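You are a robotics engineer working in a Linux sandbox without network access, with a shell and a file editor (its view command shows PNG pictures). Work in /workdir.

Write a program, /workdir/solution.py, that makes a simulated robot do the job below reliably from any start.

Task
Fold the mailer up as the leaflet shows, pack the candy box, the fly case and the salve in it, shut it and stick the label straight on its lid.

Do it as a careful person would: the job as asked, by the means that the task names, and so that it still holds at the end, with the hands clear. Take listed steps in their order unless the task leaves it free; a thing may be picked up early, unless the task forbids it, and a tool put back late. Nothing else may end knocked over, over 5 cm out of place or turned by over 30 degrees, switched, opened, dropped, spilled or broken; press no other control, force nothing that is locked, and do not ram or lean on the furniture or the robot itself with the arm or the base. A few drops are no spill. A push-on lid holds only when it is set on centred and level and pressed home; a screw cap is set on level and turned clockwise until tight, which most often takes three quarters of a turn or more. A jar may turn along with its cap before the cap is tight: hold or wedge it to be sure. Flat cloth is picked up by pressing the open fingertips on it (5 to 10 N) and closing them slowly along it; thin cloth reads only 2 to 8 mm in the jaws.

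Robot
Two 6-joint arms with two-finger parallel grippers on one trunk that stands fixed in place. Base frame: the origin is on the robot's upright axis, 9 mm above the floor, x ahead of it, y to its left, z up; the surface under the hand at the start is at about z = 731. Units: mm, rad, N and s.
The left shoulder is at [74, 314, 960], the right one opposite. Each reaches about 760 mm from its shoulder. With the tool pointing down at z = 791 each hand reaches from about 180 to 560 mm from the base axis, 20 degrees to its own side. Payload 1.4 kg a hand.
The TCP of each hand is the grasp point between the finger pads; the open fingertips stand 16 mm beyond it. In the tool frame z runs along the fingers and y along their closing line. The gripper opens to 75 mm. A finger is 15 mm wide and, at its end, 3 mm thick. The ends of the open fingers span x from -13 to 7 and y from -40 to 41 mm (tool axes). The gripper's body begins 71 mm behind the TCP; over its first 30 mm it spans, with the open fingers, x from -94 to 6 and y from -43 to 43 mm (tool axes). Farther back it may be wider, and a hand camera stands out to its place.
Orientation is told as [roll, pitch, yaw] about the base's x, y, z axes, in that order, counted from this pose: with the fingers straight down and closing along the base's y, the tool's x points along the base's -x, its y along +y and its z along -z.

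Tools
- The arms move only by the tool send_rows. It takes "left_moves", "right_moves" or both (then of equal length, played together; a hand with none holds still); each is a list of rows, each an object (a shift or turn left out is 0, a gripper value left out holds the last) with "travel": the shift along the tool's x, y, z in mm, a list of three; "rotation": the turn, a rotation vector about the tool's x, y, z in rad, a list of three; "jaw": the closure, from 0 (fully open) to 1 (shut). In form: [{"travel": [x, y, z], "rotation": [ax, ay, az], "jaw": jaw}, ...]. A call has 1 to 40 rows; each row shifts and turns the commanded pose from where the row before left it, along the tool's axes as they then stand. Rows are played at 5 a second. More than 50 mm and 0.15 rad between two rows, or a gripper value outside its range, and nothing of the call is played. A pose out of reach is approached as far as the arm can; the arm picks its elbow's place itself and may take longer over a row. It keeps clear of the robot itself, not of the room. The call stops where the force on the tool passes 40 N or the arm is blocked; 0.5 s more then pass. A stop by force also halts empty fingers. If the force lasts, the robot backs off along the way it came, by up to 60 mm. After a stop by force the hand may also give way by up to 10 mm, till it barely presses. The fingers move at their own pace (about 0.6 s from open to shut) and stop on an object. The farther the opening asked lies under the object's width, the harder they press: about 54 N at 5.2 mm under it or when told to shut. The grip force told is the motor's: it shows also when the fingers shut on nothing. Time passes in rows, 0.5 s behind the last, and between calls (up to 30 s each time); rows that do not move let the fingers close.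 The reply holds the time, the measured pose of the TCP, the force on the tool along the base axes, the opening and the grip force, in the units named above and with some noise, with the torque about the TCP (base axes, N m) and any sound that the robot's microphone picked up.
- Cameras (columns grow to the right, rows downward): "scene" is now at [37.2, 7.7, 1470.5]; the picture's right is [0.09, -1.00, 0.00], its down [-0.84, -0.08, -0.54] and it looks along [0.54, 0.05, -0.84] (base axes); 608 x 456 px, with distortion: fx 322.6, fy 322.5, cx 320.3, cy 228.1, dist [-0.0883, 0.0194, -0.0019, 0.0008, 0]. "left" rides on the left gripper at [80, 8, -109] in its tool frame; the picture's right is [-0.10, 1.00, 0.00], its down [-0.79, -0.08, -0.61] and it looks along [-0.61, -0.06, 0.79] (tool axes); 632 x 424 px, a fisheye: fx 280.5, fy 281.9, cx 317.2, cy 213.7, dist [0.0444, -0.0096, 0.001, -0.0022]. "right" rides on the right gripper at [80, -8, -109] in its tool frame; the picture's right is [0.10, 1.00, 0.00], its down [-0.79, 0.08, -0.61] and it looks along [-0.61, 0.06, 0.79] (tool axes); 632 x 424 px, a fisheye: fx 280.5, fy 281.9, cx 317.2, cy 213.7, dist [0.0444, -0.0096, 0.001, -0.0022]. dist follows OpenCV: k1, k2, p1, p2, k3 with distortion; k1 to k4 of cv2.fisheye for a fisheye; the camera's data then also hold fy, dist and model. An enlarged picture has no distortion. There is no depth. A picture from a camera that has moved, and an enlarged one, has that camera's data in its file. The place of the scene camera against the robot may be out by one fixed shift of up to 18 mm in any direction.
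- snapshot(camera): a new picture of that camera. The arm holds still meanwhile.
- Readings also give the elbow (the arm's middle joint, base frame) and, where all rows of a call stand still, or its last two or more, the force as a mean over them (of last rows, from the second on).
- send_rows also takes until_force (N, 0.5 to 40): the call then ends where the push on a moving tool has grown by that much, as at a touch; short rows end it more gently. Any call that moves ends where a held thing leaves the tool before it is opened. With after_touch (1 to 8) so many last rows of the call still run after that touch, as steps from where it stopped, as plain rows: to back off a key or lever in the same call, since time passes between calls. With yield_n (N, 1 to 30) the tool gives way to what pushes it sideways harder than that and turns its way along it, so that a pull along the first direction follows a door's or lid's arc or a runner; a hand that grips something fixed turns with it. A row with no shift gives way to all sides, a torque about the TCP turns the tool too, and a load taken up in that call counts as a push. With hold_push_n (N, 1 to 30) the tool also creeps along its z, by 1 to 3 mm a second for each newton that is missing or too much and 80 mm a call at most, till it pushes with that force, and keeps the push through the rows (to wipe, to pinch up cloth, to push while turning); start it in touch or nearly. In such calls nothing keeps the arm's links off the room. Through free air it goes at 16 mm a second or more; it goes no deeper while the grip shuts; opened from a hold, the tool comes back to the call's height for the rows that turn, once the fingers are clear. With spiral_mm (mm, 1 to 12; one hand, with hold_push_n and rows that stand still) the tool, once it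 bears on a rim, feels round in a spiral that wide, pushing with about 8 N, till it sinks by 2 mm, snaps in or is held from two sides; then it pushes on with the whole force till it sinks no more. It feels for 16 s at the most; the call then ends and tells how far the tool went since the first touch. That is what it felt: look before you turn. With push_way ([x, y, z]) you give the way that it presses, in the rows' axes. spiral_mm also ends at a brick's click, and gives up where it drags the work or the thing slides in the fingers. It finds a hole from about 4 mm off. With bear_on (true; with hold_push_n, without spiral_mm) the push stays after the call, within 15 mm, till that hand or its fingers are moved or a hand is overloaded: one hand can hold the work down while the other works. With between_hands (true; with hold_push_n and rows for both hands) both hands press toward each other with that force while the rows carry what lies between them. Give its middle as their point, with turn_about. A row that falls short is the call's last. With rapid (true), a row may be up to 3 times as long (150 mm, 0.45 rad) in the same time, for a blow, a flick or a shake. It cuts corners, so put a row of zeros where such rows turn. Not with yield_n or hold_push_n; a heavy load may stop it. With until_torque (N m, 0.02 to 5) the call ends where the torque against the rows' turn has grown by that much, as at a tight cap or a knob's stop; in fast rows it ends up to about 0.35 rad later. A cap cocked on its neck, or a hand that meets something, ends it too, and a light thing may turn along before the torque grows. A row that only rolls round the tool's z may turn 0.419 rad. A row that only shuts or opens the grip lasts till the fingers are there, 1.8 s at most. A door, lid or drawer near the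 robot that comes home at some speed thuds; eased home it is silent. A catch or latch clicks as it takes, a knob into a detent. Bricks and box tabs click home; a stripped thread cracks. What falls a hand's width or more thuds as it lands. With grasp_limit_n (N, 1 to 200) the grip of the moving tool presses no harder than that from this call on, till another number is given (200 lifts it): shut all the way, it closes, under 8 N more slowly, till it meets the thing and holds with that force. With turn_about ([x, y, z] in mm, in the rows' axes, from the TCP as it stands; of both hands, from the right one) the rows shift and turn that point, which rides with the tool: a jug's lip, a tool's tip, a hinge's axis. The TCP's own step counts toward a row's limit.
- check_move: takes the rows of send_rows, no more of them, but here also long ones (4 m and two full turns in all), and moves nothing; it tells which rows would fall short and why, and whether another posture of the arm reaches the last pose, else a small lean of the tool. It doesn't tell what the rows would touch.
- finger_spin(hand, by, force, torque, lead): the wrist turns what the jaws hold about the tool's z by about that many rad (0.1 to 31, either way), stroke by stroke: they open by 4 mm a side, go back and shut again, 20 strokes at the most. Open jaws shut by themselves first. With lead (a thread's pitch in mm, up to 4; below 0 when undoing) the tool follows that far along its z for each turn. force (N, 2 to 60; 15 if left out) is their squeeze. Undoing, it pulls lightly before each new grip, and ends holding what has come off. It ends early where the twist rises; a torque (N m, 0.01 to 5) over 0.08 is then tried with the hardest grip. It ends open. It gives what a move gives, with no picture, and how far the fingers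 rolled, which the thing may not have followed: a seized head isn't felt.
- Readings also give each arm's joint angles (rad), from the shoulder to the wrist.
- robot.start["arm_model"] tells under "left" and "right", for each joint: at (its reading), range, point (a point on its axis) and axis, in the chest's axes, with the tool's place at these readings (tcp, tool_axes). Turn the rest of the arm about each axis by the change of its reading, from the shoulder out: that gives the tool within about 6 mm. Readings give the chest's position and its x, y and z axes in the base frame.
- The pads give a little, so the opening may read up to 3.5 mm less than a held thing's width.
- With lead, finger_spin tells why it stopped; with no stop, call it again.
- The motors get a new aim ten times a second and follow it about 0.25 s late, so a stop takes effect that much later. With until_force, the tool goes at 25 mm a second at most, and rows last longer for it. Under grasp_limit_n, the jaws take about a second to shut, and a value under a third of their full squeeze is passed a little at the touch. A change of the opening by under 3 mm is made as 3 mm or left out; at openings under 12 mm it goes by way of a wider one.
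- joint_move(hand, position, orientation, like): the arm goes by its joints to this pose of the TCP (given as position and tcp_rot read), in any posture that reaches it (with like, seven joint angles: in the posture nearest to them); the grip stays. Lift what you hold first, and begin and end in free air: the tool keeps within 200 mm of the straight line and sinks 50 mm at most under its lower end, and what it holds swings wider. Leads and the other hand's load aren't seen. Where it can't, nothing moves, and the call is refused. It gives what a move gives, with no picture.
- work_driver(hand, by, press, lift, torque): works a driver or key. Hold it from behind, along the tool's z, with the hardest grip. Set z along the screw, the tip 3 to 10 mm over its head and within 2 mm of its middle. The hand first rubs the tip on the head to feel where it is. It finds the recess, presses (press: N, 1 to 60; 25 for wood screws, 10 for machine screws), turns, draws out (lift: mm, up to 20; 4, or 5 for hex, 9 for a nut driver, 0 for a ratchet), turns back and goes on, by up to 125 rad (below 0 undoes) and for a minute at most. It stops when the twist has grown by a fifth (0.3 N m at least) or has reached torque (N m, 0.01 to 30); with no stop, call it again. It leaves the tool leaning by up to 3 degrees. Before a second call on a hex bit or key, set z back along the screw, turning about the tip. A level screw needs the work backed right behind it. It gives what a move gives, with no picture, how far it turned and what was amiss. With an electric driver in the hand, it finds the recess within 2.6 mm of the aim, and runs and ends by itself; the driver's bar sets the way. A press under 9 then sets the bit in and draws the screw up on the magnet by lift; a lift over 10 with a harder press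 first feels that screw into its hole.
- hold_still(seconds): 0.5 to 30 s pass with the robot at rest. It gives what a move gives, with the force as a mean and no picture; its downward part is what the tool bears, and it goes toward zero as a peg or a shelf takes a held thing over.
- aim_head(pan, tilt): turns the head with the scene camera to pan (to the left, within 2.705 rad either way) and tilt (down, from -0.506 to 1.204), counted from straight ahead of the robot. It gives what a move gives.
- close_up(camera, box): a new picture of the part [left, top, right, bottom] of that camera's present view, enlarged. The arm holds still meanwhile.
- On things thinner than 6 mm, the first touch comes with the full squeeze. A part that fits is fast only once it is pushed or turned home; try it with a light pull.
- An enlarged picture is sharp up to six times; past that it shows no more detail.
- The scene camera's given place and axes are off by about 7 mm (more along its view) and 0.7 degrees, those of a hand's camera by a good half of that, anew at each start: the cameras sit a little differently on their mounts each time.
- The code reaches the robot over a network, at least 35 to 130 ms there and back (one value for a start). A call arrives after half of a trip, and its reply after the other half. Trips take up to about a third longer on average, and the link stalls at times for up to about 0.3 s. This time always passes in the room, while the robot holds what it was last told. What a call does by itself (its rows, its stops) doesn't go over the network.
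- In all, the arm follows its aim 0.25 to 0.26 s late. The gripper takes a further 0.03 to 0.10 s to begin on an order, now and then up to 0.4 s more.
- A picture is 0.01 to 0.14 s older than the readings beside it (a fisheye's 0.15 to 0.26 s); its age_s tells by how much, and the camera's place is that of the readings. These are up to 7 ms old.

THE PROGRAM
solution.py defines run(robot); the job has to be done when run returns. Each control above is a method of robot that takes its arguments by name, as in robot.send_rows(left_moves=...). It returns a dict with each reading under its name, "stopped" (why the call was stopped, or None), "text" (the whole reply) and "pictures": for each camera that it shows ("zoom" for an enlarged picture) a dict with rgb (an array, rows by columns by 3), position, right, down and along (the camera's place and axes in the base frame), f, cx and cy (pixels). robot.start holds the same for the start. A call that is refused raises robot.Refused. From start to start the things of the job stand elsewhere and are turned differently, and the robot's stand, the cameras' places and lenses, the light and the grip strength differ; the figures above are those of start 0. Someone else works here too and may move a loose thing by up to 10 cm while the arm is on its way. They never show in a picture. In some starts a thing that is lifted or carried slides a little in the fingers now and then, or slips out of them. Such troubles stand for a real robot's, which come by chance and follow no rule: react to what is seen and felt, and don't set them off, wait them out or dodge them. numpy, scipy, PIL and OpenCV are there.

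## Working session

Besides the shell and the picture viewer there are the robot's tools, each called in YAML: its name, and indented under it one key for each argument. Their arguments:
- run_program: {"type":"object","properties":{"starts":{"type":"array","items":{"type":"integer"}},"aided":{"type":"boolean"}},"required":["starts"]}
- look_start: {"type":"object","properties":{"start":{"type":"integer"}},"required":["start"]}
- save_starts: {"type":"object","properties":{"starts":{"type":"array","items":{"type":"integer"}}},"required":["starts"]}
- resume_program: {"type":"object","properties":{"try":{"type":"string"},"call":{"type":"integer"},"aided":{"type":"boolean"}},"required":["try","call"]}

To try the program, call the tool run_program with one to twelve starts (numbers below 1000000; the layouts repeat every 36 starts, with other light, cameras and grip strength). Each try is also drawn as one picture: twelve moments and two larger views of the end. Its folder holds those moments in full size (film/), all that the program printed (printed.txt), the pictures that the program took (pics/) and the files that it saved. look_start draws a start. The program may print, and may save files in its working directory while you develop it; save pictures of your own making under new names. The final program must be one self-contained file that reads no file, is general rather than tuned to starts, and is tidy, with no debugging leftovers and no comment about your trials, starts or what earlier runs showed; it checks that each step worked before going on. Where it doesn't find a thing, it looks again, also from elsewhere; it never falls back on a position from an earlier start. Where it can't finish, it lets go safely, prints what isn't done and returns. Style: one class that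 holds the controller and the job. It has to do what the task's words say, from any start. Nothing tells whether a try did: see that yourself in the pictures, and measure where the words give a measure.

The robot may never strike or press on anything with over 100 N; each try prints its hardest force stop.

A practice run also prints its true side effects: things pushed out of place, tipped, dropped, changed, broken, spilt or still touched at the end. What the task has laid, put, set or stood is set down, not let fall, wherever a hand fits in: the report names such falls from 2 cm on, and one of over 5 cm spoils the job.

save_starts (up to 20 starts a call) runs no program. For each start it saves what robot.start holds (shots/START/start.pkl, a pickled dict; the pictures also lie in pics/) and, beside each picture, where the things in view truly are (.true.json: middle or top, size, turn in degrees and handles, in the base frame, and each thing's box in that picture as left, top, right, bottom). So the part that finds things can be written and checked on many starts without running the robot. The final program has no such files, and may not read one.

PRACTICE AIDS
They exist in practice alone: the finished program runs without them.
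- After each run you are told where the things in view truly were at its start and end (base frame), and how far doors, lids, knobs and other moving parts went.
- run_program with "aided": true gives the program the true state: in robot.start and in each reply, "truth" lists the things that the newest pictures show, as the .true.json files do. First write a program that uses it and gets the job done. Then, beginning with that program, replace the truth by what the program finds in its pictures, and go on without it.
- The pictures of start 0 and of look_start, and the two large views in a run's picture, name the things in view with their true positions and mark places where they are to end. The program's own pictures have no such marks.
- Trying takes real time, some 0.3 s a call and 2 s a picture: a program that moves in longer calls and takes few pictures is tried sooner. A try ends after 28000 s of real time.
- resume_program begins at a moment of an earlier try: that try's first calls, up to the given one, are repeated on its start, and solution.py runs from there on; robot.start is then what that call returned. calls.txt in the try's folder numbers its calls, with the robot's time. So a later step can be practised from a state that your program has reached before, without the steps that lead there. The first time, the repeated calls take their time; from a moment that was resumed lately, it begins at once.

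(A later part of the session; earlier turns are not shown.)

```bash
cd /workdir && cat c1.py
```

```text
FRICTION_LAG = np.array([4.5, 13, 9, 10, 8, 8]) / 1000
STIFFNESS = np.array([80, 80, 80, 10, 10, 10.0])
ELBOW_UP = np.array([0, 0.8, 1.4, 0.9, 1.5, 0])
ERROR_SPREAD = np.array([[20, 20, 20, .02, .02, .03], [.01, .02, .02, .04, .04, .08], [0, .001, .002, .006, .006, 0],
                         [0, 0, 0, .004, .004, .002], [4, 4, 4, .01, .01, .01]])
SIDE = {"left": 1, "right": -1}
OTHER = {"left": "right", "right": "left"}
PARK = {h: frame([215, SIDE[h] * 400, 1000], DOWN) for h in HANDS}
UP = np.array([0, 0, 1.0])
END = (0, 0, TIP)
FLAT_END = (0, -3, TIP)
CORNER = (7, 0, TIP)
FINGERTIPS = [[6.5, -39.3, TIP], [6.5, 39.3, TIP]]
# Views of the flat blank for a hand's camera: tilt and place.
VIEWS = [((0, 0, 0), (-50, 30, 170)), ((-35, 20, 10), (-60, 100, 130)), ((-10, 42, 0), (-60, 150, 125)),
         ((15, 35, 25), (-130, 80, 125)), ((20, 0, 30), (-160, 0, 125)), ((45, 10, 5), (-60, -20, 125)),
         ((60, -8, -8), (-10, 130, 125)), ((90, 28, 0), (-30, 170, 125)), ((90, 10, 30), (-110, 60, 125)),
         ((130, 25, 15), (-20, 90, 140))]
MIDDLE = (38.6, 0, 0)
HOLD_TILT = (0, 17, 33)
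CLAMP_TILT = (0, 0, 50)
DAB_TILT = (90, 45, 5)
GRIP = frame([-4, 0, 3], turn([0, 1, 0], -10) @ DOWN) @ frame([-7, 0, -TIP])
# The roll of a side: the outer and the inner wall's angles, how far up the finger bears, the opening, the lean.
ROLL = [(60, 35, 38, 54, 15), (80, 45, 38, 54, 15), (92, 55, 40, 54, 15), (92, 80, 43, 54, 15), (92, 100, 45, 54, 15),
        (92, 120, 46, 48, 10), (91, 135, 46, 40, 5), (90, 150, 46, 30, 0)]
# The room that the card and the hands take up round the mailer, as balls: first, for its right side, and at last.
ROOM_FLAT = np.vstack([np.c_[RIM[::6], np.zeros(len(RIM[::6]))], [(20, 270, 100, 37), (-60, 300, 100, 40), (50, 200, 60, 30),
                                                                  (80, 180, 60, 35), (220, -195, 60, 20), (-150, -190, 60, 20)]])
ROOM_RIGHT = np.array([(-100, -266, 60, 20), (-60, -255, 60, 20), (-10, -240, 60, 25), (50, -266, 60, 20),
                       (55, 95, 0, 0), (65, 130, 120, 0), (-80, 170, 100, 40)])
ROOM_LAST = np.array([(x, s * y, z, r) for s in (1, -1) for x, y, z, r in ((55, 95, 0, 0), (70, 240, 90, 30), (60, 290, 150, 40))])
# The things to pack: the width across the grip, and where each is to lie in the mailer.
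GOODS = {"candy box": (48, (12, -26, 1.5)), "salve": (49, (12, 43, 1.5)), "fly case": (36, (10, 0, 18.5))}


def lean(yaw=0.0, left=0.0, ahead=0.0):
    """Tool axes: fingers down, turned by yaw, then swung to point to the left and ahead (degrees)."""
    return turn([1, 0, 0], left) @ turn([0, 1, 0], -ahead) @ turn(UP, yaw) @ DOWN


def heading(T):
    return float(np.degrees(np.arctan2(T[1, 0], T[0, 0])))


def steps(a, b, step=15):
    return np.linspace(a, b, 2 + int(abs(b - a) / step))[1:]


def polar(hinge, angle, r, off=0.0):
    """(outward, up) of a point r along a flap at this angle, off behind its inner face."""
    c, s = np.cos(np.radians(angle)), np.sin(np.radians(angle))
    return hinge + r * c + off * s, 1.5 + r * s - off * c


def rolled(outer, angle, r, off=0.0):
    """A point r along a side's inner wall that stands at this angle on the raised outer wall, off behind it."""
    return np.array([0, *np.add(polar(93.3, outer, 62), polar(0, angle, r, off))]) - (0, 0, 3)


def drawn_back(pose, distance):
    """The tool's frame, moved off half upward and half along the fingers."""
    return frame(distance * unit(UP - pose[:3, 2])) @ pose


class Packer:
    """Leads the two soft arms and does the job with them. A step that cannot be done raises RuntimeError."""

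    def __init__(self, robot):
        self.robot = robot
        self.state = robot.start
        self.arm = {h: arm_model(robot.start, h) for h in HANDS}
        self.sent = {h: self.reading(h) for h in HANDS}
        self.goal = dict(self.sent)
        self.q = {h: self.motors(h) for h in HANDS}
        self.way = {h: np.zeros(6) for h in HANDS}
        self.trim = {h: np.zeros(6) for h in HANDS}
        self.push = {h: np.zeros(3) for h in HANDS}
        self.adrift = True
        self.clicks = 0
        self.level = self.box = self.work = np.eye(4)
        self.scene = self.table = self.leaflet = self.feeder = None
        self.folds = dict.fromkeys(NAMES[1:], 0.0)
        self.locked = set()
        self.packed = []

    # The arms

    def reading(self, hand):
        R = Rot.from_euler("xyz", self.state[hand + "_tcp_rot"]).as_matrix()
        return frame(self.state[hand + "_position"], R @ DOWN)

    def motors(self, hand):
        return inverse(self.arm[hand], self.reading(hand), np.array(self.state[hand + "_joint angles"])[JOINTS])[0]

    def tool(self, hand):
        push = -np.array(self.state[hand + "_wrist_force"]) * self.push[hand].any()
        return true_tool(self.arm[hand], self.motors(hand), push)

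    def opening(self, hand):
        return self.state[hand + "_gripper_width"]

    def solve(self, hand, goal, q, push=None):
        """Motor angles that bring the real tool to goal, and the miss in mm."""
        arm = self.arm[hand]
        for _ in range(4):
            before = q
            q, miss = inverse(arm, goal @ inv(true_tool(arm, q, push)) @ forward(arm, q)[0], q)
            if np.abs(q - before).max() < 0.02:
                break
        return q, miss

    def move(self, paths, speed=150, jaw=None, push=None, rest=0, **options):
        """Lead the hands along their lists of frames, together. push: the forces (N, work frame) to end each leg with."""
        paths = {h: p if isinstance(p, list) else [p] for h, p in paths.items()}
        jaw, push = jaw or {}, push or {}
        legs = max([len(p) for p in paths.values()] + [1])
        for h in [*jaw, *push]:
            paths.setdefault(h, [self.goal[h]] * legs)
        forces = {h: np.broadcast_to(push.get(h, (0, 0, 0)), (legs, 3)) @ self.work[:3, :3].T for h in paths}
        plan = {h: [] for h in paths}
        for leg in range(legs):
            gaps = [inv(self.goal[h]) @ path[leg] for h, path in paths.items()]
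            count = 1 + int(max(max(np.linalg.norm(D[:3, 3]) / (speed / 5),
                                    np.linalg.norm(rotvec(D)) / min(0.13, speed / 400)) for D in gaps))
            for h, path in paths.items():
                first, force = self.goal[h], self.push[h]
                for t in np.arange(1, count + 1) / count:
                    self.goal[h] = between(first, path[leg], t)
                    self.push[h] = force + t * (forces[h][leg] - force)
                    q = self.solve(h, self.goal[h], self.q[h], self.push[h])[0]
                    self.way[h] = np.clip(self.way[h] + (q - self.q[h]) / 0.003, -1, 1)
                    self.trim[h] *= np.exp(-np.abs(q - self.q[h]) / 0.05)
                    self.q[h] = q
                    plan[h].append(self.aim(h))
        self.play(plan, jaw, rest, **options)

    def aim(self, hand):
        """The pose to command so that the motors come to self.q, against friction and the wanted push."""
        arm, q = self.arm[hand], self.q[hand]
        give = forward(arm, q)[1][:3].T @ self.push[hand] / 1000 / STIFFNESS
        return forward(arm, np.clip(q + FRICTION_LAG * self.way[hand] + self.trim[hand] + give, *arm["range"].T))[0]

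    def play(self, plan, jaw, rest=0, **options):
        """Send the rows that lead through the planned poses; go on where something merely left the fingers."""
        count = len(next(iter(plan.values()))) + rest
        poses = [{h: plan[h][min(k, len(plan[h]) - 1)] if h in plan else self.sent[h] for h in HANDS} for k in range(count)]
        hands, slips = list(plan), 0
        while poses:
            rows, trail = {h: [] for h in hands}, []
            for index, aims in enumerate(poses):
                gaps = [inv(self.sent[h]) @ aims[h] for h in hands]
                parts = 1 + int(max(max(np.linalg.norm(D[:3, 3]) / 49, np.linalg.norm(rotvec(D)) / 0.148) for D in gaps))
                for left in range(parts, 0, -1):
                    before, self.sent = self.sent, {h: between(self.sent[h], aims[h], 1 / left) for h in HANDS}
                    trail.append((index, self.sent))
                    for h in hands:
                        D = inv(before[h]) @ self.sent[h]
                        rows[h].append({"travel": D[:3, 3].tolist(), "rotation": rotvec(D).tolist()})
            for h, opening in jaw.items():
                rows[h][0]["jaw"] = float(np.clip(1 - opening / 75, 0, 1))
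            try:
                self.state = self.robot.send_rows(**{h + "_moves": r[:40] for h, r in rows.items()}, **options)
            except self.robot.Refused as refusal:
                self.state = {**self.state, "stopped": str(refusal), "text": ""}
            self.clicks += "heard: click" in self.state["text"]
            why = self.state["stopped"] or "".join(re.findall(r".*out of reach.*", self.state["text"]))
            played = min(int(re.search(r"row (\d+)|$", why).group(1) or 40), len(trail))
            index, self.sent = trail[played - 1]
            if self.state["stopped"]:
                self.sent = {h: self.reading(h) for h in HANDS}
            if why:
                self.adrift, hands, slips = True, HANDS, slips + 1
                if slips > 5 or "left the tool" not in why:
                    raise RuntimeError("a move was cut short: " + why)
            poses = poses[index:] if why or played < len(trail) else []

    def settle(self, hand):
        """Take out what friction has left between the goal and the tool, in free air."""
        for _ in range(4):
            if np.linalg.norm(self.tool(hand)[:3, 3] - self.goal[hand][:3, 3]) < 1.2:
                return
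            gap = self.q[hand] - self.motors(hand)
            back = (gap * self.way[hand] < 0) & (np.abs(gap) > 0.0015)
            self.trim[hand] = np.where(back, 0, self.trim[hand] + 0.8 * gap)
            self.way[hand] = np.where(back, 0.8 * np.sign(gap), self.way[hand])
            self.play({hand: [self.aim(hand)]}, {})

    def anchor(self):
        """A stop leaves the commanded poses unknown; in free air, a move by the joints fixes them again."""
        for h in HANDS if self.adrift else ():
            pose = self.aim(h)
            angles = Rot.from_matrix(pose[:3, :3] @ DOWN).as_euler("xyz")
            self.state = self.robot.joint_move(hand=h, position=pose[:3, 3].tolist(), orientation=angles.tolist(),
                                               like=self.state[h + "_joint angles"])
            self.sent[h] = pose
        self.adrift = False

    def wait(self, seconds):
        self.state = self.robot.hold_still(seconds=seconds)
        self.clicks += "heard: click" in self.state["text"]

    def let_go(self):
        self.move({}, jaw={h: min(self.opening(h) + 15, 75) for h in HANDS}, grasp_limit_n=200)

    def withdraw(self, *hands):
        """Take the hands up from the work and out of the head's view."""
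        away = [h for h in hands or HANDS if not np.allclose(self.goal[h], PARK[h], atol=0.01)]
        rise = {h: max(self.box[2, 3] + 120 - self.goal[h][2, 3], 20) for h in away}
        if away:
            self.move({h: [frame(10 * UP) @ self.goal[h], drawn_back(self.goal[h], rise[h]), PARK[h]] for h in away}, 220)

    def pose(self, hand, point, tilt=(0, 0, 0), tip=END):
        """The tool's frame with its point tip at a point of the work frame; tilt is yaw, inward and ahead.

        All three are written for the left hand and mirrored for the right."""
        s = SIDE[hand]
        return (self.work @ frame(np.multiply(point, [1, s, 1]), lean(-s * tilt[0], -s * tilt[1], tilt[2]))
                @ frame(np.multiply(tip, [-1, -s, -1])))

    def tip(self, hand, tip=END):
        mirror = [1, SIDE[hand], 1]
        return put(inv(self.work) @ self.tool(hand), np.multiply(tip, mirror)) * mirror

    def go(self, hand, points, tilt=(0, 0, 0), tip=END, speed=120, push=(0, 0, 0), jaw=None, rest=0, **options):
        points = np.atleast_2d(points)
        poses = [self.pose(hand, p, t, tip) for p, t in zip(points, np.broadcast_to(tilt, points.shape))]
        self.move({hand: poses}, speed, None if jaw is None else {hand: jaw},
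                  {hand: np.multiply(push, [1, SIDE[hand], 1])}, rest, **options)

    def come(self, hand, points, tilt=(0, 0, 0), tip=END, jaw=0):
        """Come in fast to the first point, and more slowly through the others."""
        self.go(hand, points[0], tilt, tip, 220, jaw=jaw)
        self.go(hand, points[1:], tilt, tip)

    def press(self, hand, x, y, tilt, force=20):
        """Pin the card to the table with the fingertips."""
        above = (x, y, 0) + 110 * unit(UP - lean(0, -tilt[1], tilt[2])[:, 2])
        self.come(hand, [above, (x, y, 30), (x, y, 7)], tilt)
        self.go(hand, [(x, y, 1.5)] * 3, tilt, speed=20, push=[(0, 0, -4), (0, 0, -force / 2), (0, 0, -force)])

    def hold(self, hand, force=20):
        self.press(hand, 15, 33, HOLD_TILT, force)

    def sweep(self, hand, place, angles, tilt, force=0.0, speed=70, rest=0):
        """Lead the fingertips through place(angle) at tilt(angle), pushing along their way."""
        ahead = np.sign(angles[-1] - angles[0])
        pushes = [force * unit(place(a + ahead) - place(a)) for a in angles]
        self.go(hand, [place(a) for a in angles], [tilt(a) for a in angles], END, speed, pushes, rest=rest)

    def give(self, hand, way):
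        """How many mm a newton pushes the tool back along this way of the work frame."""
        lever = forward(self.arm[hand], self.q[hand])[1][:3].T @ self.work[:3, :3] @ np.multiply(way, [1, SIDE[hand], 1])
        return float(np.sum(lever**2 / STIFFNESS)) / 1000

    def bend(self, hand, place, angles, tilt, force=3.0, most=9.0, way=None):
        """Lead the fingertips through place(angle) step by step, pushing as hard as it takes to keep up."""
        least = 0.7 * force
        for angle in [*angles, *[angles[-1]] * 3]:
            along = unit(way(angle) if way else place(angle + 1) - place(angle))
            self.go(hand, place(angle), tilt(angle), END, 70, force * along)
            lag = (place(angle) - self.tip(hand)) @ along
            if angle == angles[-1] and (lag < 3 or force == most):
                return
            force = np.clip(force + 0.8 * lag / self.give(hand, along), least, most)
```

```bash
cd /workdir && cat c2.py
```

```text
    # Seeing

    def look(self, point, radius):
        """An enlarged picture of the head's camera round a point; pic["T"] maps the world into it."""
        P = put(self.scene["T"], point)
        u, v = project(self.scene, P)
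        half = max(radius * self.scene["f"] / P[2], 38)
        height, width = self.scene["rgb"].shape[:2]
        box = np.clip([u - half * 4 / 3, v - half, u + half * 4 / 3, v + half], 0, [width, height] * 2)
        pic = dict(self.robot.close_up(camera="scene", box=[int(b) for b in box])["pictures"]["zoom"])
        pic["T"] = inv(self.level @ camera_frame(pic))
        return pic

    def overview(self):
        self.scene = dict(self.robot.snapshot(camera="scene")["pictures"]["scene"])
        self.scene["T"] = inv(self.level @ camera_frame(self.scene))
        return self.scene

    def find_blank(self):
        """Find the flat blank. As it lies level, it also tells how the head's camera really sits."""
        self.move({h: [frame([215, self.goal[h][1, 3], 1000], DOWN), PARK[h]] for h in HANDS}, 220)
        self.anchor()
        for pan, tilt in ((0.08, 1.05), (0.3, 0.9), (-0.2, 0.9)):
            self.state = self.robot.aim_head(pan=pan, tilt=tilt)
            T = self.overview()["T"]
            rough = inv(T) @ match_outline(self.scene, T @ frame([420, 0, 741]), range(0, 360, 5), 300)
            pic = self.look(put(rough, [50, 0, 0]), 240)
            T, good, _ = fit_outline(pic, pic["T"] @ rough)
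            if good > 100:
                box = inv(pic["T"]) @ T
                self.box = frame(box[:3, 3], turn(UP, heading(box)))
                self.level = self.box @ inv(box)
                self.scene["T"] = self.scene["T"] @ inv(self.level)
                return
        raise RuntimeError("the flat mailer is not to be seen")

    def find_room(self):
        self.table = find_table(self.overview(), put(self.box, MIDDLE))
        self.leaflet = find_leaflet(self.scene, self.table)

    def survey(self, expected):
        """Measure where the mailer is and how its panels stand; expected holds the folds that should have changed."""
        spreads = {name: max(abs(angle - self.folds[name]) + 30, 45) for name, angle in expected.items()}
        flat = {name: 0.0 for name, angle in self.folds.items() if abs(angle) < 8}
        spreads = np.array([0] + [spreads.get(name, 0.5 if name in self.locked else 2 if name in flat else 20) for name in NAMES[1:]])
        guess = np.array([0, *{**self.folds, **flat, **expected}.values(), 0, 0])
        # While the back wall is low, the lid's weight may tip the base up.
        tips = {0} | {a for a in (self.folds["back"], expected.get("back", 0)) if 8 < a < 33}
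        for shift, swing in ((40, 12), (150, 50)):
            pic = self.look(put(self.box, (25, 0, 50)), shift + (90 if "right top" in self.locked else 145))
            fits = [fit_shape(pic, pic["T"] @ self.box @ across(51.5, -tip), guess, spreads, shift, swing) for tip in tips]
            shape, found, seen = max(fits, key=lambda fit: fit[1].sum())
            if found.sum() > 0.7 * seen.sum():
                self.box = self.work = self.box @ frame([*shape[-2:], 0], turn(UP, shape[0]))
                self.folds = dict(zip(NAMES[1:], shape[1:-2]))
                return
        raise RuntimeError("the mailer is not to be seen as it should be")

    def calibrate(self, hand):
        """Find the arm's errors from views of the flat blank through the hand's own camera."""
        arm, views, pics = self.arm[hand], [], []
        self.work = frame(put(self.box, MIDDLE))
        for tilt, place in VIEWS:
            goal = self.pose(hand, place, tilt, (0, 0, 0))
            back = unit((arm["point"][0] - goal[:3, 3]) * [1, 1, 0])
            goals = (frame(nearer * back) @ goal for nearer in (0, 40, -40, 80, -80, 120, -120, 160, -160))
            goal = next((g for g in goals if self.room(hand, g) > 15), None)
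            if goal is None:
                continue
            self.move({hand: goal}, 220, rest=1)
            pic = dict(self.robot.snapshot(camera=hand)["pictures"][hand])
            pic["mount"] = inv(self.reading(hand)) @ camera_frame(pic)
            pics.append(pic)
            T, good, found = fit_outline(pic, match_outline(pic, inv(camera_frame(pic)) @ self.box, range(-9, 10, 3), 60))
            if good > 70 and good > 0.85 * found:
                views.append((self.motors(hand), self.box @ inv(T)))
        self.withdraw()
        mount = between(pics[0]["mount"], pics[-1]["mount"], 0.5)
        tips = find_fingertips(pics, put(inv(mount), FINGERTIPS))

        def miss(x):
            e = x.reshape(5, 6) * ERROR_SPREAD
            K = mount @ small(e[4])
            out = [x * 0.6, (project(pics[0], put(inv(K), FINGERTIPS)) - tips).ravel() * 1.5]
            for q, C in views:
                E = K @ inv(C) @ true_tool(arm, q, error=e)
                out += [E[:3, 3], rotvec(E) * 200]
            return np.concatenate(out)
        fit = least_squares(miss, np.zeros(30), loss="soft_l1", f_scale=1.5, max_nfev=25)
        arm["error"] = fit.x.reshape(5, 6) * ERROR_SPREAD
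        arm["mount"] = mount @ small(arm["error"][4])
        self.goal[hand] = true_tool(arm, self.q[hand])
        before = self.box
        self.survey({})
        moved = np.linalg.norm(put(inv(before) @ self.box, RIM) - RIM, axis=1).max()
        self.note(hand, 'cal', len(views), fit.fun[30:34], '%.2f' % fit.fun[34:].std(), '%.1f' % moved)
        return len(views) >= 5 and fit.fun[34:].std() < 2 and moved < 4

    def recentre(self):
        """Shift the world, which the head's camera has set, to where the two arms have it."""
        point = self.box[:3, 3]
        shift = frame(point - np.mean([put(small(arm["error"][0]), point) for arm in self.arm.values()], 0))
        self.note('recentre', shift[:3, 3], self.truth.get('mailer', {}).get('centre', point) - point)
        self.level, self.box = shift @ self.level, shift @ self.box
        self.W = shift @ self.__dict__.get('W', shift)
        for h in HANDS:
            self.arm[h]["error"][0, :3] += shift[:3, 3]
            self.goal[h] = shift @ self.goal[h]

    def hand_view(self, hand):
        pic = dict(self.robot.snapshot(camera=hand)["pictures"][hand])
        pic["T"] = inv(self.tool(hand) @ self.arm[hand]["mount"])
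        return pic

    def patch_near(self, pic, name, point, half, lift=0.0, slack=14):
        return find_patch(pic, name, frame([*point[:2], self.box[2, 3] + PATCHES[name][1] + lift]), (half, half), slack)

    def find(self, name):
        """Where a thing lies on the table: as the head sees it, or else as a hand does from above its side of the table."""
        hand = "right" if name == "label" else "left"
        middle = put(inv(self.table), self.leaflet[:3, 3])[1] + (-430 if name == "label" else 70)
        area = self.table @ frame([200, middle, PATCHES[name][1]]), (260, 260 if name == "label" else 400)
        rough = find_patch(self.overview(), name, *area, 20)
        found = None if rough is None else self.patch_near(self.look(rough[:3, 3], 80), name, rough[:3, 3], 80)
        for x, y in ((230, 400), (330, 500), (380, 280), (330, 100)):
            if found is not None:
                break
            self.move({hand: frame([x, SIDE[hand] * y, 1000], DOWN)}, 220, {hand: 75}, rest=1)
            found = find_patch(self.hand_view(hand), name, *area)
        if found is None:
            raise RuntimeError(f"the {name} is not to be seen")
        return found

    def obstacles(self):
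        """The blocks that the arms keep clear of: each one's frame, half sizes and height."""
        blocks = [(frame([0, 0, 880]), (155, 440), 0)]
        if self.leaflet is not None:
            blocks += [(self.leaflet @ frame([65, 210, 0]), (65 - top / 5, 210), top + 60) for top in (0, 60, 120, 190)]
        if self.feeder is not None:
            blocks += [(self.feeder @ frame([34, 0, 0]), (72, 60), 3)]
        return blocks

    def clearance(self, balls, plate=True):
        gaps = []
        for T, halves, top in self.obstacles()[not plate:]:
            P = put(inv(T), balls[..., :3])
            P[..., :2] = np.abs(P[..., :2])
            beyond = P - (*halves, top)
            gaps.append(np.linalg.norm(np.maximum(beyond, 0), axis=-1) + np.minimum(beyond.max(-1), 0) - balls[..., 3])
        return np.min(gaps, (0, -1))

    def room(self, hand, pose):
        """By how many mm the arm at this pose clears the obstacles; below zero also where it does not reach."""
        q, miss = self.solve(hand, pose, ELBOW_UP)
        return -50 - miss if miss > 1 else self.clearance(arm_balls(self.arm[hand], q))
```

```bash
cd /workdir && cat c3.py
```

```text
    # Folding the body

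    def achieve(self, panel, least, expected, step, *arguments, tries=3):
        """Repeat a step, with a fresh look after each go, until a panel stands at this angle at least."""
        while self.angle(panel) < least:
            if not tries:
                raise RuntimeError(f"the mailer's {panel} stays at {self.angle(panel):.0f} degrees")
            tries -= 1
            self.attempt(expected, step, *arguments)

    def attempt(self, expected, step, *arguments):
        """Do a step, clear the hands and see what has come of it; expected holds the folds that it is to change."""
        self.work = self.box
        try:
            step(*arguments)
        except RuntimeError:
            self.let_go()
        self.withdraw()
        self.anchor()
        self.survey(expected)

    def angle(self, panel):
        """A panel's fold; for an inner wall, the sum of the two folds above the outer wall."""
        return self.folds[panel] + (self.folds[panel.replace("inner", "top")] if "inner" in panel else 0)

    def on_inner(self, hand, r, off=0.0):
        outer = self.folds[hand + " outer"]
        return rolled(outer, outer + self.angle(hand + " inner"), r, off)

    def raise_inner(self, hand):
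        """Lift a side's flat inner wall by rubbing up along its edge, then fold it over so that it stays upright."""
        hinge, length = 151.3, 62.2
        if self.folds["back"] > 50:
            self.hold(OTHER[hand])
        else:
            self.press(OTHER[hand], 0, 0, (60, 40, 5))
        self.go(hand, (-25, 220, 120), speed=220, jaw=0)
        if self.angle(hand + " inner") < 20:
            edge, angles = hinge + length, [10, 22, 36, 50]
            self.go(hand, [(-25, edge + 5, 25), (-25, edge + 4.5, 6)], tip=FLAT_END, speed=80)
            self.go(hand, (-25, edge + 3.5, -0.5), tip=FLAT_END, speed=20, push=(0, 0, -1))
            self.go(hand, (-25, edge, -0.5), tip=FLAT_END, speed=6, push=(0, -7, 0))
            self.go(hand, [(-25, *polar(hinge, a, length, 2)) for a in angles], tip=FLAT_END, speed=50, rest=8,
                    push=[(0, *np.subtract(polar(0, a, -6.5, -min(2.5, a / 6)), (0, 1.5))) for a in angles])
            self.go(hand, [(-25, *polar(hinge, 50, length + d, 2)) for d in (0, 20)], tip=FLAT_END, speed=60)
        angles = steps(70, 130)
        path = [(hinge + length + 8, 25), (hinge + length + 5, 5)]
        path += [(y, max(z - 16, 5)) for y, z in (polar(hinge, a, length, 3) for a in (20, 35, 50, 65))]
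        path += [polar(hinge, a, length - 13, 3) for a in angles]
        push = [(0, 0, 0)] * 3 + [(0, -1.25, 0)] * 3 + [2.5 * turn([1, 0, 0], a)[:, 2] for a in angles]
        self.go(hand, [(-10, y, z) for y, z in path], (0, 0, 24), FLAT_END, 70, push, rest=17)
        self.go(hand, (-25, 190, 100), (0, 0, 24))

    def crease_wall(self, end):
        """Pin the front (-1) or back (1) wall and tip the base up by the raised inner wall, to start that crease."""
        grip = self.on_inner("left", 34) + (-17, -2, 0)
        pin, first, most = ((80, 40, 5), -8, 55) if end < 0 else ((90, 40, 10), 50, 48)

        def place(a):
            return put(across(51.5 * end, -a), grip)

        def tilt(a):
            return 0, 0, first - end * a
        self.press("right", 72 * end, 0, pin)
        self.come("left", [grip + (-10, 20, 90), grip], tilt(0), jaw=55)
        self.go("left", grip, tilt(0), jaw=0, rest=3)
        self.sweep("left", place, steps(0, most, 8), tilt, 4, 60, 15)
        self.go("left", place(0.45 * most), tilt(0.45 * most), speed=60)
        self.go("right", [(72 * end, 0, 4), (55 * end, 10, 70)], pin, speed=60)
        self.go("left", [grip + 10 * UP, grip], [tilt(8), tilt(0)], speed=60)
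        self.go("left", grip, tilt(0), jaw=50, rest=1)

    def bend_front(self):
        """Fold the front wall far over, so that it springs back to upright."""
        def wall(a):
            (x1, z1), (x2, z2), t = polar(51.5, a, 57.5, 8), polar(51.5, a, 44, 5), np.clip((a - 55) / 25, 0, 1)
            return (1 - t) * np.array([-x1, 62, max(z1 - 12, 9)]) + t * np.array([-x2, 62, z2])

        def way(a):
            return turn([0, 1, 0], max(a, 55))[:, 2]
        tilt = (90, 25, 15)
        self.press("left", 28, 0, (25, 25, 8))
        self.come("right", [(-115, 90, 100), (-120, 62, 30), (-118, 62, 9)], tilt)
        self.bend("right", wall, steps(20, 80), lambda a: tilt, way=way)
        self.bend("right", wall, steps(80, 152), lambda a: tilt, 5, 12, way)
        self.wait(8)
        self.go("right", [wall(a) for a in steps(150, 60)] + [(-95, 62, 100)], tilt)

    @staticmethod
    def behind_lid(a, x=228, y=55):
        return put(across(51.5, a), (x, y, -np.interp(a, [20, 120], [22, 6])))

    @staticmethod
    def lid_tilt(a):
        return 0, 45, np.interp(a, [20, 60, 140], [32, 28, 0])

    def reach_behind_lid(self, hand):
        a = max(self.folds["back"] - 10, 15)
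        place = self.behind_lid(a)
        self.come(hand, [(min(place[0], 60), 170, place[2] + 70), place + (0, 45, 40), place + (0, 45, 0), place], self.lid_tilt(a))
        return a

    def leave_lid(self, hand, a, down_to):
        self.sweep(hand, self.behind_lid, steps(a, down_to), self.lid_tilt, speed=110)
        self.go(hand, self.behind_lid(down_to) + (0, 110, 30), self.lid_tilt(down_to))

    def lift_back(self):
        """Fold the back wall up, with the lid for a lever."""
        self.press("left", 0, 20, (5, 8, 26))
        self.bend("right", self.behind_lid, steps(self.reach_behind_lid("right"), 81), self.lid_tilt, 1.5, 4)
        self.wait(3)
        self.leave_lid("right", 81, 36)

    def bend_back(self):
        """Fold the back wall far over; the last of it by a push on the wall itself, which spares the lid's crease."""
        grip, tilt, xs = self.on_inner("left", 34) + (-15, 0, 0), (0, 30, 5), np.array([190, 160, 130, 112, 100])
        self.come("left", [grip + (-25, 25, 90), grip], (0, 15, 20), jaw=50)
        self.go("left", grip, (0, 15, 20), jaw=0, rest=3)
        self.bend("right", self.behind_lid, steps(self.reach_behind_lid("right"), 136), self.lid_tilt, 1.5, 3)
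        self.go("right", [self.behind_lid(134, x, 50) for x in xs], tilt, speed=50, push=np.outer(-320 / (xs - 51.5), UP))
        self.bend("right", lambda a: self.behind_lid(a, 100, 50), [141, 149], lambda a: tilt, 7, 12, lambda a: (-0.3, 0, -1))
        self.wait(8)
        self.go("right", [self.behind_lid(134, x, 50) for x in (100, 130, 170, 228)], tilt, speed=80)
        self.leave_lid("right", 134, 78)
        self.go("left", grip, (0, 15, 20), jaw=50, rest=1)

    def fold_ear(self, hand, end):
        """Sweep the front (-1) or back (1) ear in, and far enough beyond for it to stay."""
        def arc(e):
            c, s = np.cos(np.radians(e)), np.sin(np.radians(e))
            return np.array([end * (53 - 37 * s + 5 * c), 90 + 37 * c + 10 * s, np.interp(e, [20, 70], [11, 20])])

        def tilt(e):
            if end > 0:
                return 120, np.interp(e, [0, 90], [35, 25]), np.interp(e, [0, 90], [27, 22])
            return 90, 32, np.interp(e, [50, 110], [20, 3])
        wall = "back" if end > 0 else "front"
        out = max(-0.8 * self.folds[f"{hand} {wall} ear"], 0) + max(0.5 * (84 - self.folds[wall]), 0)
        way_in = [(20, 170, 120), (72 + out, 160, 75), (82 + out, 128, 11)] if end > 0 else [(-95 - out, 160, 110), (-75 - out, 128, 11)]
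        self.hold(OTHER[hand])
        self.come(hand, way_in, tilt(0))
        self.bend(hand, arc, [0, 20, 40, 60], tilt, 1, 5)
        self.bend(hand, arc, steps(60, 152, 24), tilt, 1.5, 4)
        self.wait(4)
        self.go(hand, [(6, 75, 24), (-2, 110, 30), (0, 125, 75)] if end > 0 else [(-6, 75, 24), (0, 75, 80), (0, 135, 95)], tilt(150))

    def nudge_walls(self, hand):
        """Push the front and back walls upright again, as folding the ears leans them outward."""
        self.hold(OTHER[hand], 14)
        self.reach_behind_lid(hand)
        self.go(hand, [self.behind_lid(a, 236, 58) for a in (82, 95)], (0, 45, 24), speed=60, push=(-0.7, 0, 0), rest=3)
        self.leave_lid(hand, 95, 78)
        tilt = (90, 35, 20)
        self.go(hand, (-40, 160, 170), tilt)
        self.go(hand, [(-80, 80, 100), (-76, 72, 42)], tilt)
        self.go(hand, (-53, 72, 42), tilt, speed=40, push=(2, 0, 0), rest=3)
        self.go(hand, [(-72, 72, 42), (-80, 100, 130)], tilt)

    def pull_side(self, hand):
        """Pull the outer wall upright by the inner one and hold it there, so that it stays half up."""
        grip, outer = self.on_inner(hand, 38), self.folds[hand + " outer"]
        self.hold(OTHER[hand], 12)
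        self.come(hand, [grip + (-30, 25, 90), grip], (0, 15, 20), jaw=50)
        self.go(hand, grip, (0, 15, 20), jaw=0, rest=3)
        self.bend(hand, lambda a: rolled(a, min(75 + a / 3, 90), 38), steps(outer, 94, 20), lambda a: (0, max(15 - a / 3, 0), 22), 3, 5)
        self.wait(4)
        self.go(hand, rolled(55, 80, 38), (0, 10, 22))
        self.go(hand, rolled(55, 80, 38), (0, 10, 22), jaw=30)
        self.go(hand, rolled(55, 80, 80), (0, 15, 25))

    def roll_side(self, hand):
        """With the open jaws astride the side, roll its inner wall over the ears and squeeze the two walls together."""
        start = self.on_inner(hand, 40, 14)
        self.hold(OTHER[hand], 12)
        self.come(hand, [start + (0, 20, 55), start], (0, 15, 28), (0, -27, TIP), 54)
        for outer, inner, r, jaw, inward in ROLL:
            self.go(hand, rolled(outer, outer + inner, r, 4), (0, inward, 28), (0, -jaw / 2, TIP), 50, jaw=jaw)
        self.go(hand, (0, 89.5, 18), (0, 0, 28), speed=30, jaw=0, rest=12)
        self.go(hand, [(0, 85, 20), (0, 80, 45), (0, 90, 80), (0, 150, 110)], (0, 5, 28), speed=60, jaw=75)

    def crease_top(self, hand):
        """Push the arched side upright by its ridge and press the ridge flat, which starts its second crease."""
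        def ridge(outer, r=63):
            return np.array([0, *polar(93.3, outer + 4, r)]) - 1.5 * UP
        outer = self.folds[hand + " outer"]
        self.hold(OTHER[hand], 12)
        self.come(hand, [ridge(outer - 5, 140), ridge(outer, 75)], (90, 35, 20))
        self.settle(hand)
        self.go(hand, ridge(outer), (90, 35, 20), speed=30, push=(0, -1, -1.5))
        self.go(hand, [ridge(a) for a in np.linspace(outer, 90, 4)[1:]], [(90, inward, 20) for inward in (32, 26, 20)],
                speed=30, push=[(0, -2.5, -2), (0, -2.5, -3), (0, -3, -4)])
        self.go(hand, (0, 89, 60), (90, 15, 20), speed=30, push=(0, -2, -10))
        self.withdraw(OTHER[hand])
        self.go(hand, (0, 89, 60), (90, -5, 20), speed=30, push=(0, -2, -13), rest=35)
        self.go(hand, [(0, 89, 61), (0, 105, 75), (0, 150, 110)], (90, 5, 20), speed=50)

    def seat_tab(self, hand):
        """Roll the side shut again and stroke it down between the fingers, till its tab finds the slot."""
        tilt = (0, 0, 28)
        self.hold(OTHER[hand], 8)
        self.come(hand, [(-10, 115, 120), (0, 100, 44)], (0, 5, 28), jaw=75)
        self.go(hand, [(0, 85, 47), (0, 70, 52), (0, 56, 53)], (0, 10, 28), speed=50, push=(0, -2, 0))
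        for z, jaw, inward in ((49, 46, 10), (35, 46, 5), (25, 36, 0), (22, 22, 0)):
            self.go(hand, (0, 92, z), (0, inward, 28), (0, jaw / 2, TIP), 40, jaw=jaw)
        self.go(hand, (0, 90, 32), tilt, speed=30, jaw=14, rest=2)
        for _ in range(3):
            self.go(hand, (0, 90, 40), tilt, speed=30, jaw=14)
            self.go(hand, (0, 90, 40), tilt, jaw=10, rest=3)
            self.go(hand, (0, 90, 14), tilt, speed=20, push=(0, 0, -3), rest=3)
            self.go(hand, (0, 90, 14), tilt, jaw=16, rest=3)
            self.go(hand, (0, 90, 40), tilt, speed=30)
            self.go(hand, (0, 90, 40), tilt, jaw=0, rest=5, grasp_limit_n=3)
            for force in (4, 8, 12, 16):
                if not self.clicks and self.tip(hand)[2] > 12:
                    self.go(hand, (0, 90, self.tip(hand)[2] - 4), tilt, speed=30, push=(0, 0, -force), rest=2)
            self.go(hand, (0, 90, self.tip(hand)[2]), tilt, speed=30, push=(0, 0, -1), rest=1)
            self.go(hand, (0, 90, self.tip(hand)[2]), tilt, jaw=15, rest=2, grasp_limit_n=200)
            if self.clicks:
                break
        self.go(hand, (0, 88, 30), tilt, jaw=50, rest=3)
        self.go(hand, [(0, 88, 80), (0, 120, 110)], tilt)

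    def press_top(self, hand):
        """Press a rolled side home from above."""
        self.come(hand, [(0, 120, 120), (0, 89, 72)], (90, 0, 20))
        self.settle(hand)
        for force in (2, 6, 12):
            self.go(hand, (0, 89, 60), (90, 0, 20), speed=30, push=(0, 0, -force), rest=2)
        self.go(hand, [(0, 89, 65), (0, 89, 90)], (90, 0, 20))

    def fold_side(self, hand):
        outer, top, inner = (f"{hand} {wall}" for wall in ("outer", "top", "inner"))
        self.achieve(inner, 50, {inner: 68}, self.raise_inner, hand)
        for end, ear in ((1, hand + " back ear"), (-1, hand + " front ear")):
            self.achieve(ear, 75, {ear: 90}, self.fold_ear, hand, end)
        if not self.locked:
            self.attempt({}, self.nudge_walls, hand)
        self.achieve(outer, 35, {outer: 52, inner: 25}, self.pull_side, hand)
        self.clicks = 0
        self.achieve(inner, 80, {outer: 52, top: 32, inner: 74}, self.roll_side, hand)
        for _ in range(4):
            if self.folds[outer] < 80:
                self.attempt({outer: 52, top: 50, inner: 68}, self.crease_top, hand)
                self.clicks = 0
                self.attempt({outer: 90, top: 85, inner: 94}, self.seat_tab, hand)
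            if self.folds[outer] > 80:
                self.attempt({outer: 90, top: 87, inner: 92}, self.press_top, hand)
                if self.clicks and self.folds[outer] > 80:
                    shut = ["front", "back", outer, top, inner, hand + " back ear", hand + " front ear"]
                    self.folds.update(dict.fromkeys(shut, 89.5))
                    self.locked.update(shut)
                    return
        raise RuntimeError(f"the tab of the mailer's {hand} side does not click")

    def fold_walls(self):
        self.achieve("left inner", 50, {"left inner": 68}, self.raise_inner, "left")
        self.achieve("front", 15, {"front": 25}, self.crease_wall, -1)
        self.achieve("back", 13, {"back": 20}, self.crease_wall, 1)
        front, back = ({wall: 87, f"left {wall} ear": -10, f"right {wall} ear": -10} for wall in ("front", "back"))
        self.achieve("front", 60, front, self.bend_front)
        self.achieve("back", 30, {"back": 39}, self.lift_back)
        self.achieve("front", 82, front, self.bend_front)
        self.achieve("back", 83, back, self.bend_back)
```

```bash
cd /workdir && cat base.py card.py things.py
```

```text
import re
from contextlib import suppress

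import numpy as np
import cv2
from scipy.optimize import least_squares
from scipy.spatial import cKDTree
from scipy.spatial.transform import Rotation as Rot

DOWN = np.diag([-1.0, 1.0, -1.0])
HANDS = ("left", "right")
TIP = 16.0


def unit(v):
    v = np.asarray(v, float)
    return v / np.linalg.norm(v, axis=-1, keepdims=True)


def turn(axis, degrees):
    return cv2.Rodrigues(unit(axis) * np.radians(degrees))[0]


def frame(place=(0, 0, 0), axes=None):
    T = np.eye(4)
    T[:3, 3] = place
    if axes is not None:
        T[:3, :3] = axes
    return T


def small(x):
    """The frame for a shift and a rotation vector."""
    return frame(x[:3], cv2.Rodrigues(np.array(x[3:6], float))[0])


def rotvec(R):
    return Rot.from_matrix(R[:3, :3]).as_rotvec()


def inv(T):
    return frame(-T[:3, :3].T @ T[:3, 3], T[:3, :3].T)


def put(T, points):
    return np.asarray(points, float) @ T[:3, :3].T + T[:3, 3]


def about(point, axis, degrees):
    R = turn(axis, degrees)
    return frame(np.asarray(point, float) - R @ point, R)


def between(A, B, t):
    R = cv2.Rodrigues(rotvec(A[:3, :3].T @ B[:3, :3]) * t)[0]
    return frame(A[:3, 3] + t * (B[:3, 3] - A[:3, 3]), A[:3, :3] @ R)


def camera_frame(pic):
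    return frame(pic["position"], Rot.from_matrix(np.array([pic["right"], pic["down"], pic["along"]]).T).as_matrix())


def project(pic, points):
    """Pixels of points that are given in the camera's frame."""
    x, y, z = np.moveaxis(np.asarray(points, float), -1, 0)
    k = pic.get("dist")
    if pic.get("model") == "fisheye":
        r = np.maximum(np.hypot(x, y), 1e-9)
        a = np.minimum(np.arctan2(r, z), 1.5)
        s = a * (1 + k[0] * a**2 + k[1] * a**4 + k[2] * a**6 + k[3] * a**8) / r
        u, v = x * s, y * s
    else:
        u, v = x / np.maximum(z, 1.0), y / np.maximum(z, 1.0)
        if k is not None:
            q = u * u + v * v
            s = 1 + k[0] * q + k[1] * q * q + k[4] * q**3
            u, v = (u * s + 2 * k[2] * u * v + k[3] * (q + 2 * u * u),
                    v * s + k[2] * (q + 2 * v * v) + 2 * k[3] * u * v)
    return np.stack([pic["cx"] + pic["f"] * u, pic["cy"] + pic.get("fy", pic["f"]) * v], -1)


def rays(pic, pixels):
    """Unit rays in the camera's frame through pixels."""
    p = np.asarray(pixels, float).reshape(-1, 1, 2)
    K = np.array([[pic["f"], 0, pic["cx"]], [0, pic.get("fy", pic["f"]), pic["cy"]], [0, 0, 1]])
    k = np.array(pic.get("dist", np.zeros(5)), float)
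    undo = cv2.fisheye.undistortPoints if pic.get("model") == "fisheye" else cv2.undistortPoints
    return unit(np.c_[undo(p, K, k)[:, 0], np.ones(len(p))])


def sample(image, pixels):
    p = np.asarray(pixels, np.float32)
    out = cv2.remap(image, p.reshape(-1, p.shape[-2], 2), None, cv2.INTER_LINEAR)
    return out.reshape(p.shape[:-1] + image.shape[2:])


JOINTS = [0, 1, 3, 4, 5, 6]
STRAIGHTEST_ELBOW = 0.5


def arm_model(start, hand):
    m = start["arm_model"][hand]
    chest = np.array(start["chest position"])
    limits = np.array(m["range"])[JOINTS]
    limits[2, 0] = STRAIGHTEST_ELBOW
    return dict(error=np.zeros((5, 6)), at=np.array(m["at"])[JOINTS], range=limits,
                point=np.array(m["point"])[JOINTS] + chest, axis=unit(np.array(m["axis"])[JOINTS]),
                tool=frame(m["tcp"] + chest, Rot.from_matrix(np.array(m["tool_axes"]).T).as_matrix()))


def forward(arm, q):
    """The tool's frame, its Jacobian and the joints' places."""
    T = np.eye(4)
    axes, points = [], []
    for p, a, angle in zip(arm["point"], arm["axis"], q - arm["at"]):
        axes.append(T[:3, :3] @ a)
        points.append(put(T, p))
        R = cv2.Rodrigues(a * angle)[0]
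        T = T @ frame(p - R @ p, R)
    T = T @ arm["tool"]
    axes, points = np.array(axes), np.array(points)
    return T, np.vstack([np.cross(axes, T[:3, 3] - points).T, axes.T]), points


def weight_torques(T, J, points):
    """About what the arm's own weight puts on each joint, in N m."""
    masses = [(1, 1.5, points[1:3].mean(0)), (2, 1.0, points[2:4].mean(0)), (3, 0.45, points[4]),
              (4, 0.4, points[5]), (5, 0.7, put(T, [-40, 0, -90]))]
    torques = np.zeros(6)
    for last, mass, centre in masses:
        lever = centre - points
        torques[:last + 1] += 0.0098 * mass * (J[4] * lever[:, 0] - J[3] * lever[:, 1])[:last + 1]
    return torques


FLEX = np.array([1.5, 1.0, 1.5, 5, 5, 5]) / 1000
PLAY = 0.003


def true_tool(arm, q, push=None, error=None):
    """Where the tool really is at the motor angles q: base, joint zeros, sag and play corrected."""
    e = arm["error"] if error is None else error
    T, J, points = forward(arm, q)
    g = weight_torques(T, J, points)
    q = q + e[1] + e[2] * g + e[3] * np.tanh(g / 0.1)
    if push is not None:
        load = -J[:3].T @ push / 1000
        q = q + FLEX * load + PLAY * (np.tanh((g + load) / 0.1) - np.tanh(g / 0.1))
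    return small(e[0]) @ forward(arm, q)[0]


def inverse(arm, goal, q):
    """Joint angles near q for a tool frame, and by how much they miss it. Short of reach, the tool leans."""
    weight = np.array([1, 1, 1, 30, 30, 30.0])
    low, high = arm["range"].T
    for _ in range(40):
        T, J, _ = forward(arm, q)
        miss = weight * np.r_[goal[:3, 3] - T[:3, 3], cv2.Rodrigues(goal[:3, :3] @ T[:3, :3].T)[0].ravel()]
        J = J * weight[:, None]
        for _ in range(2):
            step = np.linalg.solve(J.T @ J + 2 * np.eye(6), J.T @ miss)
            J = J * np.where(step > 0, q < high, q > low)
        q = np.clip(q + step * min(1, 0.4 / (np.abs(step).max() + 1e-9)), low, high)
        if np.abs(step).max() < 0.001:
            break
    return q, float(np.linalg.norm(miss))


def string(a, b, radius, count):
    return np.c_[np.linspace(a, b, count), np.full(count, radius)]


HAND_BALLS = np.vstack([string([-44, 0, -100], [-44, 0, -166], 33, 4), string([-10, 0, -118], [65, 0, -118], 8, 6),
                        [[86, 0, -118, 20]], string([-3, 0, 8], [-8, 0, -60], 9, 6), string([-3, 0, 8], [-78, 0, -62], 9, 8)]
                       + [string([x, -33, -78], [x, 33, -78], 13, 4) for x in (-4, -30, -58, -84)])


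def arm_balls(arm, q):
    """Balls (x, y, z, radius) that fill the hand, the wrist and the forearm."""
    T, J, points = forward(arm, q)
    hub = put(T, [-44, 0, -166])
    out = unit(points[4] - hub)
    balls = np.vstack([np.c_[put(T, HAND_BALLS[:, :3]), HAND_BALLS[:, 3]], string(points[2], points[3], 45, 7),
                       string(hub + 40 * out, hub + 72 * out, 36, 2), string(points[3], hub + 40 * out, 38, 3)])
    balls[:, :3] = put(true_tool(arm, q) @ inv(T), balls[:, :3])
    return balls


def ball_gap(a, b):
    return float((np.linalg.norm(a[:, None, :3] - b[None, :, :3], axis=2) - a[:, None, 3] - b[None, :, 3]).min())
def across(x, angle):
    """The fold about a crease that runs across the mailer at x."""
    return about([x, 0, 0], [0, -np.sign(x), 0], angle)


def alongside(y, angle):
    """The fold about a crease that runs along the mailer at y."""
    return about([0, y, 0], [np.sign(y), 0, 0], angle)


def both_halves(half):
    return half + [(x, -y) for x, y in half[::-1] if y]


# The blank's panels in its own frame (x toward the lid, y to the left): parent, fold, crease and outline.
PANELS = {
    "base": (None, None, 0, both_halves([(-51.5, 93.3), (51.5, 93.3)])),
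    "front": ("base", across, -51.5, both_halves([(-98.5, 0), (-100.5, 6.5), (-104.5, 10), (-109, 11.3), (-109, 90), (-51.5, 90)])),
    "back": ("base", across, 51.5, both_halves([(51.5, 90), (109.6, 90)])),
    "lid": ("back", across, 109.6, both_halves([(109.6, 82.2), (209.1, 82.2)])),
    "tuck": ("lid", across, 209.1, both_halves([(209.1, 76.7), (241, 76.7), (248.5, 75.2), (255, 71), (259.3, 64.5), (260.8, 56.7)])),
}
for side, s in (("left", 1), ("right", -1)):
    for name, parent, crease, outline in [
            ("front ear", "front", 90, [(-107, 90), (-105.5, 113), (-91.5, 136.5), (-58.5, 136.5), (-55, 133), (-55, 90)]),
            ("back ear", "back", 90, [(55, 90), (55, 133), (58.5, 136.5), (91.5, 136.5), (105.5, 113), (107, 90)]),
            ("wing", "lid", 82.2, [(111.5, 82.2), (116, 94.5), (124, 106), (133, 115), (146, 125), (156, 130), (185.5, 130), (202, 82.2)]),
            ("outer", "base", 93.3, [(-52.5, 93.3), (-52.5, 151.3), (52.5, 151.3), (52.5, 93.3)]),
            ("top", side + " outer", 151.3, [(-48.5, 151.3), (-48.5, 158.2), (48.5, 158.2), (48.5, 151.3)]),
            ("inner", side + " top", 158.2, [(-48.5, 158.2), (-45, 213.5), (45, 213.5), (48.5, 158.2)])]:
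        PANELS[side + " " + name] = (parent, alongside, s * crease, [(x, s * y) for x, y in outline[::s]])


def panel_frames(folds):
    """Where the folds (degrees by panel) have taken each panel from its place in the flat blank."""
    frames = {}
    for name, (parent, fold, crease, _) in PANELS.items():
        frames[name] = frames[parent] @ fold(crease, folds.get(name, 0.0)) if parent else np.eye(4)
    return frames
# For each thing: the length and width of its patch, the height at which the patch's middle is seen,
# what sets its log colour apart, and the range in which the border to its surroundings may lie.
PATCHES = {
    "candy box": ((82, 52), 8, lambda r, g, b: r - np.maximum(g, b), (0.2, 1.1)),
    "fly case": ((96, 40), 8, lambda r, g, b: np.minimum(r, g) - b, (0.3, 1.4)),
    "salve": ((46, 44), 15, lambda r, g, b: b - np.maximum(r, g), (-0.2, 0.4)),
    "label": ((75, 60), 73.5, lambda r, g, b: np.minimum(r, b), (4.3, 5.5)),
}


def top_view(pic, plane, halves, cell):
    """The picture laid on the plane z = 0 of a frame: log colours, and each cell's place in the world."""
    x, y = np.meshgrid(*[np.arange(-half, half + cell / 2, cell) for half in halves])
    places = put(plane, np.dstack([x, y, 0 * x]))
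    return np.log(sample(pic["rgb"], project(pic, put(pic["T"], places))) + np.float32(8)), places


def disc(size):
    return cv2.getStructuringElement(cv2.MORPH_ELLIPSE, (1 + 2 * round(size / 2),) * 2)


def find_patch(pic, name, plane, halves, slack=14):
    """The frame on the plane (x along the length) of the patch that has this thing's size at the most borders."""
    cell = max(max(halves) / 330, 0.5)
    size, _, tint, borders = PATCHES[name]
    view, places = top_view(pic, plane, halves, cell)
    view, hits = tint(*np.moveaxis(view, -1, 0)), []
    for border in np.linspace(*borders, 16):
        mask = cv2.morphologyEx((view > border).astype(np.uint8), cv2.MORPH_CLOSE, disc(3 / cell))
        for contour in cv2.findContours(mask, cv2.RETR_LIST, cv2.CHAIN_APPROX_SIMPLE)[0]:
            if cv2.contourArea(contour) * cell**2 < np.prod(size):
                cv2.drawContours(mask, [contour], 0, 1, -1)
        mask = cv2.morphologyEx(mask, cv2.MORPH_OPEN, disc(20 / cell))
        for contour in cv2.findContours(mask, cv2.RETR_LIST, cv2.CHAIN_APPROX_SIMPLE)[0]:
            centre, sides, angle = cv2.minAreaRect(places[contour[:, 0, 1], contour[:, 0, 0], :2].astype(np.float32))
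            full = cv2.contourArea(contour) * cell**2 > 0.72 * np.prod(sides)
            if full and np.linalg.norm(np.sort(sides)[::-1] + cell - size) < slack:
                hits.append([*centre, (angle + 90 * (sides[0] > sides[1])) % 180 - 90])
    groups = [[other for other in hits if np.linalg.norm(np.subtract(other, hit)[:2]) < 10] for hit in hits[::-1]]
    group = max(groups, key=len, default=[])
    pic['dbg']=len(group)
    if len(group) < 2:
        return None
    x, y, angle = group[len(group) // 2]
    return frame([x, y, plane[2, 3]], turn([0, 0, 1], angle))


def find_table(pic, near):
    """A frame on the table's front edge (x into the table), which lies before the point near."""
    best = (-np.inf, None)
    for angle in range(-20, 21):
        plane = frame(near, turn([0, 0, 1], angle)) @ frame([-220, 0, 0])
        red = top_view(pic, plane, (160, 400), 4)[0][..., 0]
        rise = np.clip(red[:, 4:] - red[:, :-4], -0.5, 0.5).mean(0)
        if rise.max() > best[0]:
            best = (rise.max(), plane @ frame([4 * (rise.argmax() - 38), 0, 0]))
    return best[1]


def find_leaflet(pic, table):
    """A frame at the right front corner of the white leaflet, which stands at the table's back."""
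    wood = np.median(top_view(pic, table @ frame([150, 0, 0]), (140, 450), 8)[0], (0, 1))
    corner = np.full((56, 26), -1, np.float32)
    corner[6:, 6:] = 0.2
    corner[6:9, 6:] = corner[6:, 6:9] = 1
    best = (-np.inf, None)
    for angle in range(-12, 13, 3):
        plane = table @ frame([360, 250, 0], turn([0, 0, 1], angle))
        view, places = top_view(pic, plane, (180, 300), 4)
        r, g, b = np.moveaxis(view - wood, -1, 0)
        paper = np.clip((b - r) / 0.35, 0, 1) * np.clip((r + 0.3) / 0.25, 0, 1)
        _, score, _, (column, row) = cv2.minMaxLoc(cv2.matchTemplate(paper, corner, cv2.TM_CCORR))
        if score > best[0]:
            best = (score, frame(places[row + 6, column + 6], plane[:3, :3]))
    return best[1]
```

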